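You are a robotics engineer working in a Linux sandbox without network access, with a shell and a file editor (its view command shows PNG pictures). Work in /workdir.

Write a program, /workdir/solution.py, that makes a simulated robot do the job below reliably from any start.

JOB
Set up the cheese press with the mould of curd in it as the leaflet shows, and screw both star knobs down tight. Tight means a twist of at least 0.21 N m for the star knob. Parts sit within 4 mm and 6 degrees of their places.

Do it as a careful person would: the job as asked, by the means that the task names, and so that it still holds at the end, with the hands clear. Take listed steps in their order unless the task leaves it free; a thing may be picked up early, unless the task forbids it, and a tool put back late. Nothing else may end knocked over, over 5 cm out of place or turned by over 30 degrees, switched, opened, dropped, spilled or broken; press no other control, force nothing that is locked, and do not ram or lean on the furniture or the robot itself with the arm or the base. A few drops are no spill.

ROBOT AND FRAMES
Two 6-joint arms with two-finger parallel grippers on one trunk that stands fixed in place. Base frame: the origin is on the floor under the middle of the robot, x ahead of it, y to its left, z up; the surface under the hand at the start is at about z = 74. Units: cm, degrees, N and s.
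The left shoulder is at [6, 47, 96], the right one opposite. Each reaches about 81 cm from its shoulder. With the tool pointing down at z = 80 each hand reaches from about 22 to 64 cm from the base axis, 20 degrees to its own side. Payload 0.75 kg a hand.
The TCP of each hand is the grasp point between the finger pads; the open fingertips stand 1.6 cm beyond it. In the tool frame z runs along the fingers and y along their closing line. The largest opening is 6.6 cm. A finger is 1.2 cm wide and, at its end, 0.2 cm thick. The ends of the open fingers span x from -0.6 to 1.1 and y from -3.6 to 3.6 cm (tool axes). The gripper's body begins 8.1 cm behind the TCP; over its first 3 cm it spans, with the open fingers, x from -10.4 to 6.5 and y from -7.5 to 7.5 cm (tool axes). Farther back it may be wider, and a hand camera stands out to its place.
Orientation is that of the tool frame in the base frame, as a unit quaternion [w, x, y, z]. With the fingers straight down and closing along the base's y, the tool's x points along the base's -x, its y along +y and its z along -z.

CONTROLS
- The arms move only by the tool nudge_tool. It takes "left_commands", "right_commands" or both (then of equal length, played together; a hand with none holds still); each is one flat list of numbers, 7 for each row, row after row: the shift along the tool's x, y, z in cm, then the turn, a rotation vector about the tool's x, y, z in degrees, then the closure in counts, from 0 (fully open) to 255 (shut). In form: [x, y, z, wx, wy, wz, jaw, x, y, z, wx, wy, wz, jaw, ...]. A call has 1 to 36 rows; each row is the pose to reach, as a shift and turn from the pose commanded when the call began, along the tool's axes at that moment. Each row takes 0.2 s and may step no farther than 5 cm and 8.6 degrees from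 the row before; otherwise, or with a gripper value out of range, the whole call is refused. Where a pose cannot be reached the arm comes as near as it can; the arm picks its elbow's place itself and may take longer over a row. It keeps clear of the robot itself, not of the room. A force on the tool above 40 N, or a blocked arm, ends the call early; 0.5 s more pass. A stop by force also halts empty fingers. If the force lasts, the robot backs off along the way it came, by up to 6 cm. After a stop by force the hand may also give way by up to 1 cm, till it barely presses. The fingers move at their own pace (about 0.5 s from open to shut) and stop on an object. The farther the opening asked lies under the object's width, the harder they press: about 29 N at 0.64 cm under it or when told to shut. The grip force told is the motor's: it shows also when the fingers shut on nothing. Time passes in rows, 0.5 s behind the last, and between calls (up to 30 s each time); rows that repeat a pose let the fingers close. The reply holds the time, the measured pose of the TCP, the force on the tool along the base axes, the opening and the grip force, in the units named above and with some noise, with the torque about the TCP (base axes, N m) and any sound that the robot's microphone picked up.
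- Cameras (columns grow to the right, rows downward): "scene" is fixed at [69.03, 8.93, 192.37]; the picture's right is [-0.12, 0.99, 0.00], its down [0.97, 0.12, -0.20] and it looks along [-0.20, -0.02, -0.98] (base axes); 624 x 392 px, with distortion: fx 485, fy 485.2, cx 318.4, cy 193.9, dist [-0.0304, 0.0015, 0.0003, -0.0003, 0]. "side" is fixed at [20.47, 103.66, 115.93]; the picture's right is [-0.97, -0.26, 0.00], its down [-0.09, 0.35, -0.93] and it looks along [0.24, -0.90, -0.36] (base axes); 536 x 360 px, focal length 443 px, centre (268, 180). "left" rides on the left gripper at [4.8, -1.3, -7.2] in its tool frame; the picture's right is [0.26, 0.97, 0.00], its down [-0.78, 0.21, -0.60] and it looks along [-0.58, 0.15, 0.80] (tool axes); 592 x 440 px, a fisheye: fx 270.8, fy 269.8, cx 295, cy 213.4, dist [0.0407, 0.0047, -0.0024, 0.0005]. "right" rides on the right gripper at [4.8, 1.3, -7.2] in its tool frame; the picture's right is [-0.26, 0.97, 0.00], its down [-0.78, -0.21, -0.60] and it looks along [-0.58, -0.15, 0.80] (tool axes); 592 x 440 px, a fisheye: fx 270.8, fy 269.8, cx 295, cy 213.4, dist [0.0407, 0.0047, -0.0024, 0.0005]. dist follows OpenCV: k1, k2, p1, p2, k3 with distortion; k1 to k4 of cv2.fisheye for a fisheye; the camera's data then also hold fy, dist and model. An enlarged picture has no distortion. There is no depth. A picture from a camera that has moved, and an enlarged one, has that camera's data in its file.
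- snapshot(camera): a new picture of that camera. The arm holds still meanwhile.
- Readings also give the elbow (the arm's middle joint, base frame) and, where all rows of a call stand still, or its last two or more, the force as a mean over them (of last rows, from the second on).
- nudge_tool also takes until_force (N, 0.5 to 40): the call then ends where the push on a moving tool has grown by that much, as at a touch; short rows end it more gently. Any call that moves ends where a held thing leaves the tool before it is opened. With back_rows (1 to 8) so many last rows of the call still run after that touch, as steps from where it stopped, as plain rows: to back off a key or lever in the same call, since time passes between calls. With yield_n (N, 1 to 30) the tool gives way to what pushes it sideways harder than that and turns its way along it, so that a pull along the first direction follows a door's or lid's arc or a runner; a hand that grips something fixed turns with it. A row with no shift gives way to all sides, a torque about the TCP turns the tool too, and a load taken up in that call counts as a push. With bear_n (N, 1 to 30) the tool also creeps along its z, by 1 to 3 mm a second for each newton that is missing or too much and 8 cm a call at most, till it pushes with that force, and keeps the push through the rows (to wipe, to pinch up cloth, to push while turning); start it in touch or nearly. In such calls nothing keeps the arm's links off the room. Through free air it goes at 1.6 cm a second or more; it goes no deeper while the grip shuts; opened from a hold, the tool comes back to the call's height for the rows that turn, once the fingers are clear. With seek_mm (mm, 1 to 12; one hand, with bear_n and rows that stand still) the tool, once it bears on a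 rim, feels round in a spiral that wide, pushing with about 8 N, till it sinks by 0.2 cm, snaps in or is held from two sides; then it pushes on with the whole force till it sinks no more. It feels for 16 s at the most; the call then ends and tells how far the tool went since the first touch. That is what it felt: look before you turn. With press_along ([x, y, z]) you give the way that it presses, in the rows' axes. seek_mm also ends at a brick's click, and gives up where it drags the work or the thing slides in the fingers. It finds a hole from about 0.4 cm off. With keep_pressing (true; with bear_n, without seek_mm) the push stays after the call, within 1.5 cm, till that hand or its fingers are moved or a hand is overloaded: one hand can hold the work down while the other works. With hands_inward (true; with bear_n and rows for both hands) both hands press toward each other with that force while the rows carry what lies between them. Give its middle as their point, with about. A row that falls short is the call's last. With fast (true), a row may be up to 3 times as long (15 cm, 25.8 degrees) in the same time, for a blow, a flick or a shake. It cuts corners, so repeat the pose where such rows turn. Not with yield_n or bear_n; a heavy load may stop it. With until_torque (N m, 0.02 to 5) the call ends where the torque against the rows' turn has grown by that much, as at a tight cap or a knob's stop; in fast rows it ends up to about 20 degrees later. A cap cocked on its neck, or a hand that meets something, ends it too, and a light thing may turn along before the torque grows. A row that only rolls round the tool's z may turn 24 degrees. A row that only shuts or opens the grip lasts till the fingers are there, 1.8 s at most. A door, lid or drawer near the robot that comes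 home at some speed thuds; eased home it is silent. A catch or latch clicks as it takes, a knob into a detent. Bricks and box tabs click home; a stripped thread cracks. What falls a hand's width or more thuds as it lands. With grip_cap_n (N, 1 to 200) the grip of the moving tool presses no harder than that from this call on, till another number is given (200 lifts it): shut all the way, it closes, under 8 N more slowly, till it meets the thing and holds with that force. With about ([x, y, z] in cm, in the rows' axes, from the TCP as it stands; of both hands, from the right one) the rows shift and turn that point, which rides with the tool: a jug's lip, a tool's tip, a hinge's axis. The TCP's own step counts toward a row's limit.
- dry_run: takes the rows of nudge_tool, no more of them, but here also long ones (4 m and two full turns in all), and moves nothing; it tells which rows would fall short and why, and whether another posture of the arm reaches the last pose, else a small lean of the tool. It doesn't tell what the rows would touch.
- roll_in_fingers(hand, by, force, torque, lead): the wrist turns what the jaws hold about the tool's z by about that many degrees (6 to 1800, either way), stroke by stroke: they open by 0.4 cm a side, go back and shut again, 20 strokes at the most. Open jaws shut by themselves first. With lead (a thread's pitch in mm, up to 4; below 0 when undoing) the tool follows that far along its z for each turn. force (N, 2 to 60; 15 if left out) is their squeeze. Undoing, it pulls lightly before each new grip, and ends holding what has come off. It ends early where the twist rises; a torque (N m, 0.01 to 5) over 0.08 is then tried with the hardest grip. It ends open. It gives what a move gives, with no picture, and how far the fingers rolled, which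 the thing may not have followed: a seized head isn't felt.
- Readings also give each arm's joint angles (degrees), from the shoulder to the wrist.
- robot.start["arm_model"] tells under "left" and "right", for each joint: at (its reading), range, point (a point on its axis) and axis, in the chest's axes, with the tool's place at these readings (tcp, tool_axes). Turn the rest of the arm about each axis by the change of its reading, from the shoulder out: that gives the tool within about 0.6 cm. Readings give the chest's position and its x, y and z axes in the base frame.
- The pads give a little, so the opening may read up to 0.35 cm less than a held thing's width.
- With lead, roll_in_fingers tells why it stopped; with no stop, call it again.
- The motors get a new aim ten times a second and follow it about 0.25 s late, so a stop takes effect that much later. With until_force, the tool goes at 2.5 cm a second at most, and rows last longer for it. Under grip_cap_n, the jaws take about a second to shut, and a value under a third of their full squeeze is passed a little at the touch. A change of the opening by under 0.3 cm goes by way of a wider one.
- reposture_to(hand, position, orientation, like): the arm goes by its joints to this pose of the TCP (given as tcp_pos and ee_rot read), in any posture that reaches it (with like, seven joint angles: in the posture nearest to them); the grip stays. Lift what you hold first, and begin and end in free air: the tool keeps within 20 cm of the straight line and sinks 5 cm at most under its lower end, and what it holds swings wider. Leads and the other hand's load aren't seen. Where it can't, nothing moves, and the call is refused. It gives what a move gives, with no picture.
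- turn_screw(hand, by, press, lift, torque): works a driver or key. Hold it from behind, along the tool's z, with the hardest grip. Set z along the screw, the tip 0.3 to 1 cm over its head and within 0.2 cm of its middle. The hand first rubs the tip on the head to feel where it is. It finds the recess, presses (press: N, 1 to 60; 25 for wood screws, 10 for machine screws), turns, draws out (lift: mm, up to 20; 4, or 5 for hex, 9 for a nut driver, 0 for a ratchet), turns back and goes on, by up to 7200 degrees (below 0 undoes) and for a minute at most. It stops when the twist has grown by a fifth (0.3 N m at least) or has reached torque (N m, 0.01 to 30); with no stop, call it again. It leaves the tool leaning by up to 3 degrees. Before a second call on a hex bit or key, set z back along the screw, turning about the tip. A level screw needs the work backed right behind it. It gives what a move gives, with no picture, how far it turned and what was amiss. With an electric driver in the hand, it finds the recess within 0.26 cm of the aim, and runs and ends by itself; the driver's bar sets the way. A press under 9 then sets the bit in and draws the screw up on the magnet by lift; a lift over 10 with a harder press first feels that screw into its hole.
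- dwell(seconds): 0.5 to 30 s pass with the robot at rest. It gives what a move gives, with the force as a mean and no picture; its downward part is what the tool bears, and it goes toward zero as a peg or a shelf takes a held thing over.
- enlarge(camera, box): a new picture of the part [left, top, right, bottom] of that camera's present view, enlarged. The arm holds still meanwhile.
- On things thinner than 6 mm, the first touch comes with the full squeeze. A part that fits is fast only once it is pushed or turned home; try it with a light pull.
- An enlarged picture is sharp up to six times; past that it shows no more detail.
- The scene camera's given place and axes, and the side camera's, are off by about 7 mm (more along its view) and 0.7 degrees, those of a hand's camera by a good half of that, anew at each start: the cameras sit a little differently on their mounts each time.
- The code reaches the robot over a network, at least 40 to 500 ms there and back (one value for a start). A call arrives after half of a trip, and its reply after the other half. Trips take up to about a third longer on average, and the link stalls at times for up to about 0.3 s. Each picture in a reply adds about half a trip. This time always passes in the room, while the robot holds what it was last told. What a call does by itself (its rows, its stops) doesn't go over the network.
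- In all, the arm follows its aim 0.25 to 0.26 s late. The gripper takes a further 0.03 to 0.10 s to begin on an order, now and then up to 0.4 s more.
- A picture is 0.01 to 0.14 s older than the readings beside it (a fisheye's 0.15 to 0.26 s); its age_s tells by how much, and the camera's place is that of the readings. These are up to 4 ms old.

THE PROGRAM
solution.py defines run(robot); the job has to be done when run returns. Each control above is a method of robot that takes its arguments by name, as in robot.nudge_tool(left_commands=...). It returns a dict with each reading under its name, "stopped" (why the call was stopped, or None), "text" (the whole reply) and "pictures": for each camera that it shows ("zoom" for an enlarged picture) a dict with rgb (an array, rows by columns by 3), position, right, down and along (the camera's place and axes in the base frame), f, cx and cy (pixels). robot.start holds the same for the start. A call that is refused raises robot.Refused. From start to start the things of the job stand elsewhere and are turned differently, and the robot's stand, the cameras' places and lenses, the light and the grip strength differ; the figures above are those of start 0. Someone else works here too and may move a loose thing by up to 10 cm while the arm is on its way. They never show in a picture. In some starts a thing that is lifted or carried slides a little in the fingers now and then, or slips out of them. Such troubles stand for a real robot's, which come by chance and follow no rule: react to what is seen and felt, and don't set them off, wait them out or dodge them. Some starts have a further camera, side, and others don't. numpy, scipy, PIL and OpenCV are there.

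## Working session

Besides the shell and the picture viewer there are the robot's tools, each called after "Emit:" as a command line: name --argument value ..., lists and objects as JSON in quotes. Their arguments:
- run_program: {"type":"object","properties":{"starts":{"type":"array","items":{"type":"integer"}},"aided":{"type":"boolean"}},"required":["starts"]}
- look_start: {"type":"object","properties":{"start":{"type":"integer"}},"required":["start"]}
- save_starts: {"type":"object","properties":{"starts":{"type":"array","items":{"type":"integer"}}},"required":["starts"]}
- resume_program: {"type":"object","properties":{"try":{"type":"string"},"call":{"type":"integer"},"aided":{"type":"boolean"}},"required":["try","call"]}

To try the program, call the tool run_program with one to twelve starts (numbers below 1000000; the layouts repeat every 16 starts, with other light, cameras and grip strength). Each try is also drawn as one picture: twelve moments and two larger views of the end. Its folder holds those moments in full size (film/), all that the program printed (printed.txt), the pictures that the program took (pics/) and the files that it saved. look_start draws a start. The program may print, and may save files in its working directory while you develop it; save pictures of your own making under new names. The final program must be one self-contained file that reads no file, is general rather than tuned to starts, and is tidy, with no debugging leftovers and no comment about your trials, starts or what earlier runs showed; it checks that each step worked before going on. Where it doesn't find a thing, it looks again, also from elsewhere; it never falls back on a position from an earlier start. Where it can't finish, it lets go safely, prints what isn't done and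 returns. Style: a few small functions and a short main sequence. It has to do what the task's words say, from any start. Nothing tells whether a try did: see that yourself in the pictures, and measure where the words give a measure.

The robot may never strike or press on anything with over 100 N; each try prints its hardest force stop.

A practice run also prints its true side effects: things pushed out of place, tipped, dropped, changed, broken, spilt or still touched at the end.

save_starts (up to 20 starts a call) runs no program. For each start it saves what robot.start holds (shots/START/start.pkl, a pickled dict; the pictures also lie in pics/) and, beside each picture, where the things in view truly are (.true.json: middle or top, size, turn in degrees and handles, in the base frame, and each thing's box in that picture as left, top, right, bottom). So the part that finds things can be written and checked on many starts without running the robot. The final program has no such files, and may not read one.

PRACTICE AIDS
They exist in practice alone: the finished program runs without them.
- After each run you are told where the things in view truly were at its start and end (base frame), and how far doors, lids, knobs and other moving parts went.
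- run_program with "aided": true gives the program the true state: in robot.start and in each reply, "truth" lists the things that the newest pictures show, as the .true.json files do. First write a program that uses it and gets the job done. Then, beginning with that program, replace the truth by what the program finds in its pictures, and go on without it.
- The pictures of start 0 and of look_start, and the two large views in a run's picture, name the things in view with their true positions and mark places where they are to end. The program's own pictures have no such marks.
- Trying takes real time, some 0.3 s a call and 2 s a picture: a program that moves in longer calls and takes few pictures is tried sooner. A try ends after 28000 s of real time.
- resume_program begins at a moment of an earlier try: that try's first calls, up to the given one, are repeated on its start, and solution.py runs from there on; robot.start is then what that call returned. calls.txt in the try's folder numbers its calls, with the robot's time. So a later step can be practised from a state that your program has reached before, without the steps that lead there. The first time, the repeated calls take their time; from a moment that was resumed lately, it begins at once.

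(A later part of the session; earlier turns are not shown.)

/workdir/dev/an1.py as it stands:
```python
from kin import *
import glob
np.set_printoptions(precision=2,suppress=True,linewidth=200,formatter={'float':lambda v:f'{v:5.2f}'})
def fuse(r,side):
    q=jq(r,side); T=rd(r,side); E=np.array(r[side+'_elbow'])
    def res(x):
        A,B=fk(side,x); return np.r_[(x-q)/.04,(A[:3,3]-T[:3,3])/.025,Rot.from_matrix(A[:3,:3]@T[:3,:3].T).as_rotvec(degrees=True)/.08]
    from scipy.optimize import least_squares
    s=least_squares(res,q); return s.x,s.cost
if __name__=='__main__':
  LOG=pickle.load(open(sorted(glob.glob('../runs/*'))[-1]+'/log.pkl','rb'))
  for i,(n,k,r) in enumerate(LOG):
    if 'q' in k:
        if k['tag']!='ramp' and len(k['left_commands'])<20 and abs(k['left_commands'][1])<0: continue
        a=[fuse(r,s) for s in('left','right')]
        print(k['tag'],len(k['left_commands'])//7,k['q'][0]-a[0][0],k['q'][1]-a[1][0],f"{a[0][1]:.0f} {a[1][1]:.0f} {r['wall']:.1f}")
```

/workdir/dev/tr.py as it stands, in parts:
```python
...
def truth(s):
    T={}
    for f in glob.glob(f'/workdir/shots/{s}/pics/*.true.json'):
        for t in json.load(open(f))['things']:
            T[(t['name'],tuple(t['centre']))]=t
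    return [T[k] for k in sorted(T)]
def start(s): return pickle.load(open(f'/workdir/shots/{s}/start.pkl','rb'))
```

View /tmp/b.png

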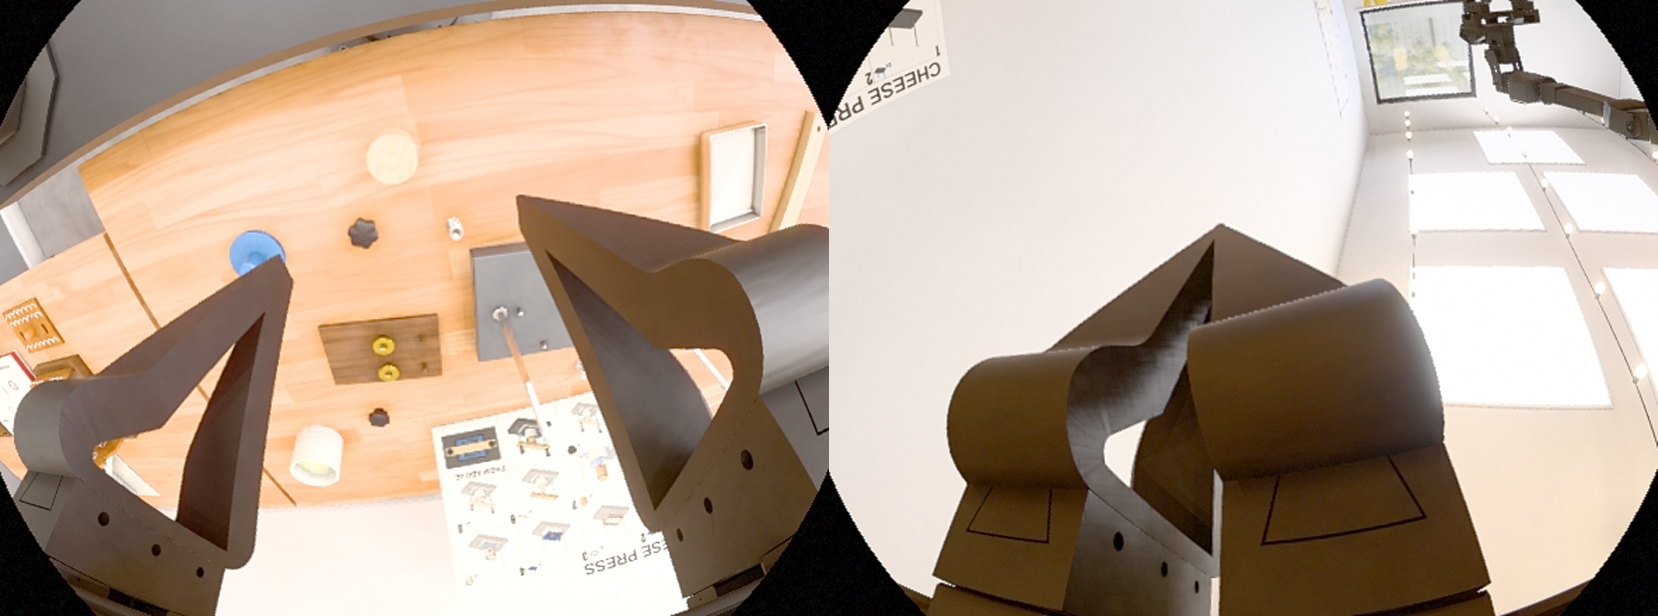

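View /tmp/a.png

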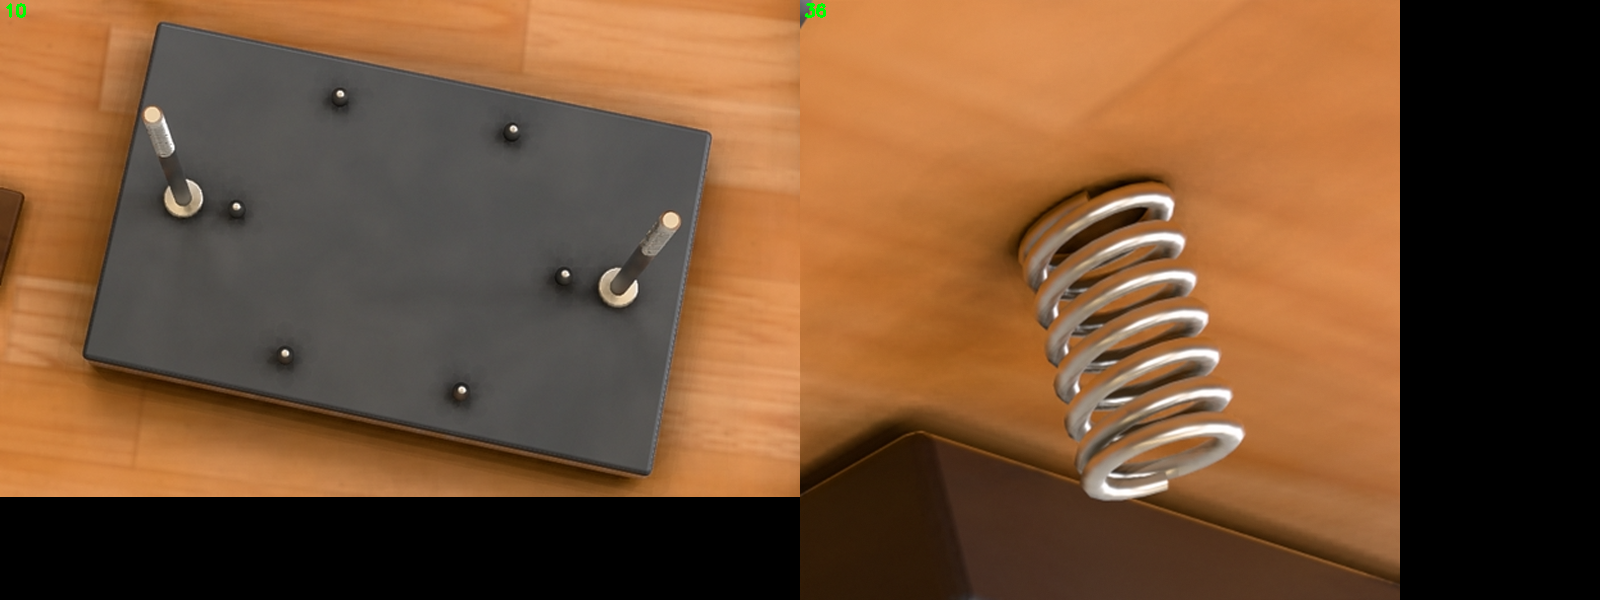

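```bash
cd /workdir && ls dev runs && cat dev/base0.py dev/kin.py dev/cam0.py
```

```text
dev:
an1.py
an2.py
an3.py
base0.py
cam0.py
kin.py
loc0.py
mont.py
tr.py

runs:
002_start0
004_start0
005_start0
006_start0
007_start0
008_start0
008_start16
import numpy as np, cv2, pickle, time
from scipy.spatial.transform import Rotation as Rot
LOG=[]
class Rec:
    def __init__(s,robot): s.r=robot; s.start=robot.start; s.Refused=robot.Refused; s.keep('start',{},robot.start)
    def keep(s,n,k,r):
        d={a:b for a,b in r.items() if a!='pictures'}
        d['pictures']={c:{a:b for a,b in p.items() if a!='rgb'} for c,p in r.get('pictures',{}).items()}
        LOG.append((n,k,d))
    def __getattr__(s,n):
        def f(**k):
            t=time.time(); r=getattr(s.r,n)(**k); r['wall']=time.time()-t; s.keep(n,k,r); return r
        return f
def pose(p,R):
    T=np.eye(4); T[:3,:3]=R; T[:3,3]=p; return T
def rz(a): return Rot.from_euler('z',a,degrees=True).as_matrix()
def ry(a): return Rot.from_euler('y',a,degrees=True).as_matrix()
def rx(a): return Rot.from_euler('x',a,degrees=True).as_matrix()
DOWN=np.diag([-1.,1,-1])
def tool(p,yaw,tilt=0): return pose(p,rz(yaw)@ry(-tilt)@DOWN)
SH={'left':np.array([6,47,96.]),'right':np.array([6,-47,96.])}
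def radial(side,p): d=np.array(p)-SH[side]; return np.degrees(np.arctan2(d[1],d[0]))
class Arm:
    def __init__(s,robot,side):
        s.r=robot; s.side=side; s.jaw=0; s.read(robot.start); s.cmd=s.T.copy()
    def read(s,r):
        q=r[s.side+'_ee_rot']; s.T=pose(r[s.side+'_tcp_pos'],Rot.from_quat([*q[1:],q[0]]).as_matrix()); s.last=r
    def rows(s,Ts,jaw=None,**k):
        if jaw is not None: s.jaw=jaw
        out=[]
        for T in Ts:
            D=np.linalg.inv(s.cmd)@T
            out+=[*D[:3,3],*Rot.from_matrix(D[:3,:3]).as_rotvec(degrees=True),s.jaw]
        r=s.r.nudge_tool(**{s.side+'_commands':[float(v) for v in out]},**k)
        s.cmd=Ts[-1].copy(); s.read(r); return r
    def line(s,T,step=3.5,turn=7):
        A=s.cmd; w=Rot.from_matrix(A[:3,:3].T@T[:3,:3]).as_rotvec()
        n=int(np.ceil(max(np.linalg.norm(T[:3,3]-A[:3,3])/step,np.degrees(np.linalg.norm(w))/turn,1e-6)))
        return [pose(A[:3,3]+(T[:3,3]-A[:3,3])*f,A[:3,:3]@Rot.from_rotvec(w*f).as_matrix()) for f in np.arange(1,n+1)/n]
    def go(s,T,jaw=None,step=3.5,**k):
        Ts=s.line(T,step)
        for i in range(0,len(Ts),36): r=s.rows(Ts[i:i+36],jaw,**k)
        return r
    def err(s,T=None):
        T=s.cmd if T is None else T
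        return np.round(s.T[:3,3]-T[:3,3],2),np.round(Rot.from_matrix(s.T[:3,:3]@T[:3,:3].T).as_rotvec(degrees=True),2)
def run(robot):
    robot=Rec(robot)
    try: main(robot)
    finally: pickle.dump(LOG,open('log.pkl','wb'))
import numpy as np, pickle
from base0 import *
UP=np.hypot(30,6); OFF=np.degrees(np.arctan2(6,30)); FORE=30.0; HAND=19.97
def fk(side,q):
    s=-1 if side=='left' else 1
    az=rz(s*q[0]); a=np.radians(q[1]+OFF)
    E=SH[side]+az@np.array([UP*np.sin(a),0,UP*np.cos(a)])
    F=az@ry(q[1]+q[2]-90); W=E+FORE*F[:,0]
    H=F@rx(s*q[3])@ry(q[4])@rx(s*q[5])
    R=H@np.array([[0,0,1],[0,1,0],[-1,0,0.]])
    return pose(W+HAND*R[:,2],R),E
def ik(side,T):
    s=-1 if side=='left' else 1
    W=T[:3,3]-HAND*T[:3,2]-SH[side]; az=np.degrees(np.arctan2(W[1],W[0])); r=np.hypot(W[0],W[1]); d=np.linalg.norm(W)
    el=np.degrees(np.arctan2(W[2],r)); 
    A=np.degrees(np.arccos(np.clip((UP**2+d*d-FORE**2)/(2*UP*d),-1,1))); B=np.degrees(np.arccos(np.clip((FORE**2+d*d-UP**2)/(2*FORE*d),-1,1)))
    q2=90-(el+A)-OFF; pitch=B-el; q4=pitch+90-q2
    H=(rz(az)@ry(pitch)).T@T[:3,:3]@np.array([[0,0,1],[0,1,0],[-1,0,0.]]).T
    a,b,c=Rot.from_matrix(H).as_euler('XYX',degrees=True)
    return np.array([s*az,q2,q4,s*a,b,s*c])
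def rd(r,side):
    q=r[side+'_ee_rot']; return pose(r[side+'_tcp_pos'],Rot.from_quat([*q[1:],q[0]]).as_matrix())
def jq(r,side): return np.delete(np.array(r[side+'_joint angles']),2)
import json, numpy as np, cv2
from scipy.spatial.transform import Rotation as Rot
class Cam:
    def __init__(s,p):
        s.rgb=p.get('rgb'); s.T=np.eye(4); R=np.array([p['right'],p['down'],p['along']]).T
        s.T[:3,:3]=Rot.from_matrix(R).as_matrix(); s.T[:3,3]=p['position']
        s.f=np.array([p['f'],p.get('fy',p['f'])]); s.c=np.array([p['cx'],p['cy']]); s.model=p.get('model'); s.k=np.array(p.get('dist',[0]*5),float)
    def lens(s,X):
        if s.model=='fisheye':
            r=np.hypot(X[...,0],X[...,1]); t=np.arctan2(r,X[...,2]); t2=t*t; k=s.k
            xy=X[...,:2]*(t*(1+t2*(k[0]+t2*(k[1]+t2*(k[2]+t2*k[3]))))/np.maximum(r,1e-9))[...,None]
        else:
            xy=X[...,:2]/np.maximum(X[...,2:],1e-3); x,y=xy[...,0],xy[...,1]; r2=x*x+y*y; k=s.k
            g=1+r2*(k[0]+r2*(k[1]+r2*k[4]))
            xy=np.stack([x*g+2*k[2]*x*y+k[3]*(r2+2*x*x),y*g+k[2]*(r2+2*y*y)+2*k[3]*x*y],-1)
        return xy*s.f+s.c
    def project(s,P,T=None):
        T=s.T if T is None else T
        return s.lens((np.asarray(P,float)-T[:3,3])@T[:3,:3])
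def load(path):
    p=json.load(open(path+'.json')); p['rgb']=cv2.imread(path+'.png')[...,::-1].copy(); return Cam(p)
def ortho(c,x0,x1,y0,y1,res,z=74,T=None):
    X,Y=np.meshgrid(np.arange(x0,x1,res),np.arange(y0,y1,res),indexing='ij')
    uv=c.project(np.stack([X,Y,np.full_like(X,z)],-1),T).astype(np.float32)
    return cv2.remap(c.rgb,uv[...,0],uv[...,1],cv2.INTER_LINEAR)
```

```bash
cd /workdir && cat dev/loc0.py dev/tr.py dev/an3.py dev/mont.py; cat solution.py | tail -80
```

```text
from cam0 import *
from scipy.optimize import least_squares
TABLE=74.0
X0,Y0,RES=10.0,-80.0,0.1
NX,NY=850,1550
def blur(a,s): return cv2.GaussianBlur(a,(0,0),s)
def wood(rgb):
    r,g,b=np.moveaxis(blur(rgb.astype(np.float32),1.0)+1,-1,0)
    h=(g-b)/np.maximum(r-b,1)
    return (r>110)&(r-b>0.17*r)&(h>0.25)&(h<0.66)
def grain(rgb,ok):
    w=ok.astype(np.float32); g=np.log(rgb[...,1].astype(np.float32)+rgb[...,2]+20)
    mean=lambda a,s: blur(a*w,s)/np.maximum(blur(w,s),1e-3)
    d=mean(g,0.9)-mean(g,4.5)
    return np.clip(d/np.sqrt(mean(d*d,9)+0.004**2),-2,2)*w
def grid(i0,i1,j0,j1):
    X,Y=np.meshgrid(X0+RES*np.arange(i0,i1),Y0+RES*np.arange(j0,j1),indexing='ij')
    return np.stack([X,Y,np.full_like(X,TABLE)],-1)
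def warp(c,img,T,i0,i1,j0,j1,step=4):
    ni,nj=-(-(i1-i0)//step),-(-(j1-j0)//step)
    X,Y=np.meshgrid(X0+RES*(i0+(np.arange(-1,ni+1)+.5)*step-.5),Y0+RES*(j0+(np.arange(-1,nj+1)+.5)*step-.5),indexing='ij')
    uv=c.project(np.stack([X,Y,np.full_like(X,TABLE)],-1),T).astype(np.float32)
    uv=cv2.resize(uv,None,fx=step,fy=step,interpolation=cv2.INTER_LINEAR)[step:step+i1-i0,step:step+j1-j0]
    return cv2.remap(img,uv,None,cv2.INTER_LINEAR)
def rays(c,uv):
    xy=(np.asarray(uv,float)-c.c)/c.f
    if c.model=='fisheye':
        d=np.linalg.norm(xy,axis=-1); t=d.copy(); k=c.k
        for _ in range(6): t2=t*t; t=d/(1+t2*(k[0]+t2*(k[1]+t2*(k[2]+t2*k[3]))))
        return np.concatenate([xy*(np.sin(t)/np.maximum(d,1e-9))[...,None],np.cos(t)[...,None]],-1)
    v=np.concatenate([xy,np.ones_like(xy[...,:1])],-1)
    for _ in range(5): v[...,:2]+=(uv-c.lens(v))/c.f
    return v/np.linalg.norm(v,axis=-1,keepdims=True)
def build_map(cams):
    rgb=np.zeros((NX,NY,3),np.uint8); best=np.zeros((NX,NY),np.float32)
    for c in cams:
        h,w=c.rgb.shape[:2]; inside=np.zeros((h,w),np.uint8); inside[1:-1,1:-1]=1
        d=warp(c,cv2.distanceTransform(inside,cv2.DIST_L1,3),c.T,0,NX,0,NY); o=warp(c,c.rgb,c.T,0,NX,0,NY)
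        rgb[d>best]=o[d>best]; best=np.maximum(best,d)
    ok=cv2.erode((wood(rgb)&(best>1)).astype(np.uint8),np.ones((7,7)))>0
    return rgb,grain(rgb,ok)
def moved(T,x):
    N=T.copy(); N[:3,:3]=Rot.from_rotvec(x[3:]).as_matrix()@T[:3,:3]; N[:3,3]+=x[:3]; return N
def matches(c,T,M,size,reach,shrink):
    h=T[2,3]-TABLE; span=min(22+0.9*h,48)
    mid=T[:2,3]+0.4*span*T[:2,2]
    i0,i1=np.clip((np.array([-span,span])+mid[0]-X0)/RES,0,NX).astype(int); j0,j1=np.clip((np.array([-span,span])+mid[1]-Y0)/RES,0,NY).astype(int)
    ok=cv2.erode(wood(c.rgb).astype(np.uint8),np.ones((5,5)),borderValue=0)
    V=grain(warp(c,c.rgb,T,i0,i1,j0,j1),warp(c,ok*255,T,i0,i1,j0,j1)>250)
    W=M[i0:i1,j0:j1]
    if shrink>1:
        V,W=[cv2.resize(blur(a,0.6*shrink),None,fx=1/shrink,fy=1/shrink,interpolation=cv2.INTER_AREA) for a in (V,W)]
    res=RES*shrink; n=int(size/res); m=int(reach/res); W=np.pad(W,m); out=[]
    for i in range(0,V.shape[0]-n,n*2//3):
        for j in range(0,V.shape[1]-n,n*2//3):
            t=V[i:i+n,j:j+n]; use=(t!=0)
            if use.mean()<0.4: continue
            p=np.array([X0+RES*i0,Y0+RES*j0])+(np.array([i,j])+np.argwhere(use).mean(0)+.5)*res-.5*RES
            if np.linalg.norm(p-T[:2,3])>4.5*h: continue
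            w=W[i:i+n+2*m,j:j+n+2*m]
            s=cv2.matchTemplate(w,t,cv2.TM_CCORR)/np.sqrt((t*t).sum()*(cv2.matchTemplate(w*w,use.astype(np.float32),cv2.TM_CCORR)+0.05*use.sum()))
            a,b=np.unravel_index(s.argmax(),s.shape)
            if s[a,b]<0.45 or not(0<a<2*m and 0<b<2*m): continue
            q=s[a-1:a+2,b-1:b+2]; g=np.array([q[2,1]-q[0,1],q[1,2]-q[1,0]])/2
            xy=(q[2,0]+q[0,2]-q[0,0]-q[2,2])/4
            H=np.array([[2*q[1,1]-q[0,1]-q[2,1],xy],[xy,2*q[1,1]-q[1,0]-q[1,2]]]); e,E=np.linalg.eigh(H)
            if e[0]<=1e-4: continue
            d=np.array([a-m,b-m])+np.clip(np.linalg.solve(H,g),-1.5,1.5)
            out.append((p,p+d*res,(E*np.sqrt(e*use.mean()*4/(1.05-s[a,b]))).T/res,s[a,b]))
    return [np.array(v) for v in zip(*out)]
def locate(c,T0,M,coarse=True,verbose=False):
    T=T0; rng=np.random.default_rng(0)
    for size,reach,shrink in ([(8,5,2),(7,1.6,2)] if coarse else [])+[(5,0.8,1),(5,0.4,1)]:
        m=matches(c,T,M,size,reach,shrink)
        if not m or len(m[0])<6: return None
        P,Q,W,S=m; d=np.c_[P,np.full(len(P),TABLE)]-T[:3,3]; h=-d[0,2]
        g=d[:,:2]/h; J=np.zeros((len(P),2,6)); J[:,0,0]=J[:,1,1]=1; J[:,:,2]=g
        for k in range(3):
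            w=np.cross(np.eye(3)[k],d); J[:,:,3+k]=w[:,:2]+g*w[:,2:]
        A=np.einsum('nij,njk->nik',W,J); b=np.einsum('nij,nj->ni',W,Q-P)
        prior=np.diag(1/np.array([1.5,1.5,1.5,.08,.08,.08])**2)
        AA=np.einsum('nik,nil->nkl',A,A); Ab=np.einsum('nik,ni->nk',A,b)
        idx=rng.integers(0,len(P),(600,3)); xs=np.linalg.solve(AA[idx].sum(1)+prior,Ab[idx].sum(1)[...,None])[...,0]
        r2=((np.einsum('nik,sk->sni',A,xs)-b)**2).sum(-1); cost=np.minimum(r2,4).sum(1)+0.5*np.einsum('sk,kl,sl->s',xs,prior,xs); x=xs[cost.argmin()]
        for _ in range(8):
            r2=((A@x-b)**2).sum(-1); w=1/(1+r2/1.0)**2
            N=(AA*w[:,None,None]).sum(0); x=np.linalg.solve(N+prior,w@Ab)
        T=moved(T,x)
        if verbose: print('  ',size,reach,len(P),(r2<2).sum(),np.median(S).round(2),np.sqrt(np.median(r2)).round(2),x[:3].round(2),np.degrees(x[3:]).round(2))
    return T,(r2<2).sum(),len(P),np.sqrt(np.diag(np.linalg.inv(N+prior)))
import json,glob,pickle, numpy as np
def truth(s):
    T={}
    for f in glob.glob(f'/workdir/shots/{s}/pics/*.true.json'):
        for t in json.load(open(f))['things']:
            T[(t['name'],tuple(t['centre']))]=t
    return [T[k] for k in sorted(T)]
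def start(s): return pickle.load(open(f'/workdir/shots/{s}/start.pkl','rb'))
from an1 import *
from scipy.optimize import least_squares
O=pickle.load(open('/tmp/poses.pkl','rb')); O=[o for o in O if o['i'] not in(114,146) and (o['i']>76 or o['i']%10==0)]
side=O[0]['side']
mount=np.mean([np.linalg.inv(o['Tr'])@o['Tc'] for o in O],0); print(mount); mount[:3,:3]=Rot.from_matrix(mount[:3,:3]).as_matrix()
def X(v): return pose(v[:3],Rot.from_rotvec(v[3:6],degrees=True).as_matrix())
def height(q):
    T,E=fk(side,q); W=T[:3,3]-HAND*T[:3,2]; g=T@np.array([-2,0,-10.5,1])
    return 0.8*(E[2]*.65)+0.7*(E[2]+W[2])/2+0.65*g[2]
def tau(q): return np.array([(height(q+e)-height(q-e))/2 for e in np.eye(6)])*57.3*0.0981
for o in O: o['tau']=tau(o['q']); o['Tc2']=o['Tc']
def model(x,o):
    q=o['q']+x[6:12]-x[18:24]*o['tau']
    T=fk(side,q)[0]@np.linalg.inv(fk(side,o['q'])[0])@o['Tc']@np.linalg.inv(mount)@X(x[12:18])@mount
    C=pose([45,-10,74],np.eye(3)); T=C@X(x[:6])@np.linalg.inv(C)@T; T[:3,3]=C[:3,3]+(T[:3,3]-C[:3,3])*(1+x[24]/100); return T
def resid(x):
    return np.array([np.r_[(lambda T:np.r_[(o['T']@np.linalg.inv(mount))[:3,3]-(T@np.linalg.inv(mount))[:3,3],Rot.from_matrix(o['T'][:3,:3]@T[:3,:3].T).as_rotvec(degrees=True)])(model(x,o))] for o in O])
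for name,sd in (('nocomp',[2]*6+[3]*6+[.5]*6+[1e-4]*6+[1]),('comp',[2]*6+[3]*6+[.5]*6+[1]*6+[1])):
    sd=np.array(sd)
    s=least_squares(lambda x:np.r_[(resid(x)/[.05,.05,.05,.1,.1,.1]).ravel(),x/sd],np.zeros(25),loss='soft_l1'); r=resid(s.x)
    print(name,'world',s.x[:6],'dq',s.x[6:12],'mount',s.x[12:18],'comp',s.x[18:24],'scale',s.x[24]); print(' rms',r.std(0))
for o,rr,p in zip(O,r,[O[0]]+O): print(o['i'],rr,'tau',o['tau'],'dq',np.sign(o['q']-p['q']).astype(int), 'joint',ik(side,o['T']@np.linalg.inv(mount))-ik(side,model(s.x,o)@np.linalg.inv(mount)))
import cv2, numpy as np, sys, glob
def mont(ims,cols,w=420,h=None,out='/tmp/a.png',labels=None):
    h=h or w; T=[]
    for k,im in enumerate(ims):
        if isinstance(im,str): im=cv2.imread(im)
        s=min(w/im.shape[1],h/im.shape[0]); im=cv2.resize(im,None,fx=s,fy=s,interpolation=cv2.INTER_AREA if s<1 else cv2.INTER_CUBIC)
        o=np.zeros((h,w,3),np.uint8); o[:im.shape[0],:im.shape[1]]=im[:h,:w]
        if labels: cv2.putText(o,str(labels[k]),(4,16),0,.55,(0,255,0),2)
        T.append(o)
    while len(T)%cols: T.append(np.zeros((h,w,3),np.uint8))
    cv2.imwrite(out,np.vstack([np.hstack(T[i:i+cols]) for i in range(0,len(T),cols)]))
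if __name__=='__main__':
    d=sys.argv[1]; cols=int(sys.argv[2]); w,h=map(int,sys.argv[3].split('x')); ns=sys.argv[4:]
    fs=[sorted(glob.glob(f'/workdir/runs/{d}/pics/{int(n):03d}_*.png'))[0] for n in ns]
    mont(fs,cols,w,h,labels=ns)
    for size,reach,shrink in ([(8,5,2),(7,1.6,2)] if coarse else [])+[(5,0.8,1),(5,0.4,1)]:
        m=matches(c,T,M,size,reach,shrink)
        if not m or len(m[0])<6: return None
        P,Q,W,S=m; d=np.c_[P,np.full(len(P),TABLE)]-T[:3,3]; h=-d[0,2]
        g=d[:,:2]/h; J=np.zeros((len(P),2,6)); J[:,0,0]=J[:,1,1]=1; J[:,:,2]=g
        for k in range(3):
            w=np.cross(np.eye(3)[k],d); J[:,:,3+k]=w[:,:2]+g*w[:,2:]
        A=np.einsum('nij,njk->nik',W,J); b=np.einsum('nij,nj->ni',W,Q-P)
        prior=np.diag(1/np.array([1.5,1.5,1.5,.08,.08,.08])**2)
        AA=np.einsum('nik,nil->nkl',A,A); Ab=np.einsum('nik,ni->nk',A,b)
        idx=rng.integers(0,len(P),(600,3)); xs=np.linalg.solve(AA[idx].sum(1)+prior,Ab[idx].sum(1)[...,None])[...,0]
        r2=((np.einsum('nik,sk->sni',A,xs)-b)**2).sum(-1); cost=np.minimum(r2,4).sum(1)+0.5*np.einsum('sk,kl,sl->s',xs,prior,xs); x=xs[cost.argmin()]
        for _ in range(8):
            r2=((A@x-b)**2).sum(-1); w=1/(1+r2/1.0)**2
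            N=(AA*w[:,None,None]).sum(0); x=np.linalg.solve(N+prior,w@Ab)
        T=moved(T,x)
        if verbose: print('  ',size,reach,len(P),(r2<2).sum(),np.median(S).round(2),np.sqrt(np.median(r2)).round(2),x[:3].round(2),np.degrees(x[3:]).round(2))
    return T,(r2<2).sum(),len(P),np.sqrt(np.diag(np.linalg.inv(N+prior)))
def both(robot,A,Qs,**k):
    kw={}
    for a,Q in zip(A,Qs):
        out=[]
        for q in Q:
            T=fk(a.side,q)[0]; D=np.linalg.inv(a.cmd)@T
            out+=[*D[:3,3],*Rot.from_matrix(D[:3,:3]).as_rotvec(degrees=True),a.jaw]
        kw[a.side+'_commands']=[float(v) for v in out]; a.cmd=T
    r=robot.nudge_tool(**kw,**k); LOG[-1][1]['q']=[Q[-1] for Q in Qs]; LOG[-1][1]['tag']=TAG[0]
    for a in A: a.read(r)
TAG=['']
def main(robot):
    L,R=Arm(robot,'left'),Arm(robot,'right')
    first=robot.start['pictures']['scene']['position'][0]>60; print(time.time())
    tr={}
    for t in robot.start['truth']['things'] if isinstance(robot.start['truth'],dict) else robot.start['truth']: tr.setdefault(t['name'],[]).append(t)
    print(robot.start['truth'] if not tr else list(tr))
    def rep(a,T):
        q=Rot.from_matrix(T[:3,:3]).as_quat()
        r=robot.reposture_to(hand=a.side,position=[float(v) for v in T[:3,3]],orientation=[float(q[3]),*map(float,q[:3])]); a.cmd=T; a.read(r)
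    def hold(a): a.rows([a.cmd]*2)
    rep(L,tool([25,25,108],-30)); rep(R,tool([25,-25,108],30))
    if not first:
        L.go(tool([18,72,108],60))
        from math import atan2
        c=robot.start['pictures']['scene']
        def zoom(p,r):
            d=np.array(p)-c['position']; u=c['cx']+c['f']*(d@c['right'])/(d@c['along']); v=c['cy']+c['f']*(d@c['down'])/(d@c['along']); h=r*c['f']/(d@c['along'])
            robot.enlarge(camera='scene',box=[int(u-h*1.6),int(v-h),int(u+h*1.6),int(v+h)])
        for roll in (0,90,180-10):
            T=tool([40,5,118],70,90); T[:3,:3]=T[:3,:3]@rz(roll)
            rep(R,T); hold(R); zoom(T[:3,3]-9*T[:3,2],13)
            if roll<100:
                R.rows([T]*5,255); zoom(T[:3,3]-4*T[:3,2],8); robot.snapshot(camera='right'); R.rows([T]*5,0)
        for j in (0,40,80,120,160,200,220,240,255):
            r=R.rows([T]*5,j); print(j,r['right_width'],r['right_finger_force'])
        return
    L.go(tool([18,72,108],60));R.go(tool([18,-72,108],-60))
    M=build_map([Cam(robot.enlarge(camera='scene',box=[x,y,x+240,y+150])['pictures']['zoom']) for y in (80,230) for x in (90,320)])[1]
    robot.enlarge(camera='scene',box=[265,178,400,272])
    R.go(tool([35,-40,105],0)); L.go(tool([35,40,105],0))
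    def look(a,name,p,t,yaw=None,idx=0):
        T=tool(p,radial(a.side,p) if yaw is None else yaw,t); a.go(T); hold(a)
        r=robot.snapshot(camera=a.side)
        c=Cam(r['pictures'][a.side]); res=locate(c,c.T,M)
        if res: c.T=res[0]
        return c
    def box(a,c,name,near):
        t=min(tr[name],key=lambda t:np.linalg.norm(np.array(t['centre'][:2])-near[:2]))
        P=np.array([[x,y,z] for x in(-.5,.5) for y in(-.5,.5) for z in(-.5,.5)])*(np.array(t['size'])+.6)@rz(t['yaw']).T+t['centre']+[.4,.4,0]
        uv=c.project(P); b=np.r_[uv.min(0),uv.max(0)].astype(int).tolist()
        try: robot.enlarge(camera=a.side,box=[max(b[0]-5,0),max(b[1]-5,0),min(b[2]+5,592),min(b[3]+5,440)])
        except robot.Refused as e: print(name,e)
    for a,name,near,views in ((R,'follower',[37.7,-28.2],[([36,-29,86],5),([35,-30,83],45)]),(R,'star knob',[37.5,-14.4],[([37.5,-14.4,83],5),([35,-17,80.5],50)]),
        (R,'spring',[39.3,-4.4],[([37,-6.5,85],15),([35,-8,81],50)]),(R,'pressing block',[29.5,-9.1],[([28,-11,88],15)]),
        (R,'brass washer',[53.1,-16.2],[([52,-17,82],15),([50,-18,82],50)]),(R,'cheese mould',[73.1,-33.5],[([66,-35,95],35),([66,-35,85],45)]),
        (L,'draining grid',[59.7,36.3],[([57,37,92],10),([54,37,83],45)]),(L,'whey pan',[39,34.9],[([38,35,92],5),([33,37,83],40)]),(L,'cross bar',[42.2,50.5],[([36,52,84],15),([40,51,95],5)])):
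        for p,t in views:
            box(a,look(a,name,p,t),name,np.array(near))
    R.go(tool([40,-30,105],20,20))
    look(L,'',[42,30,104],20); look(L,'',[51,21,100],30); robot.enlarge(camera='left',box=[220,60,380,220])
    look(L,'',[42,28,100],30); look(L,'',[44,16,84],45,-50); robot.enlarge(camera='left',box=[170,40,420,290])
```

View /workdir/start0/pics/000_scene.png

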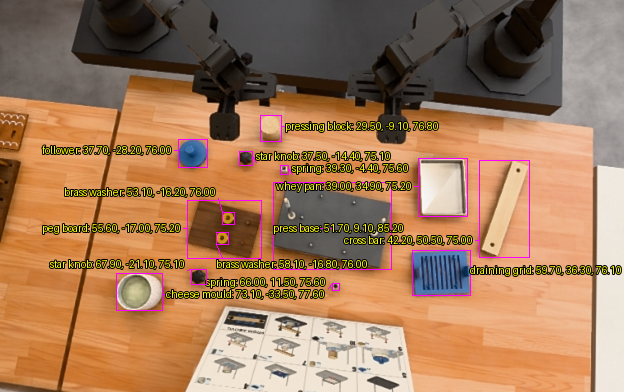

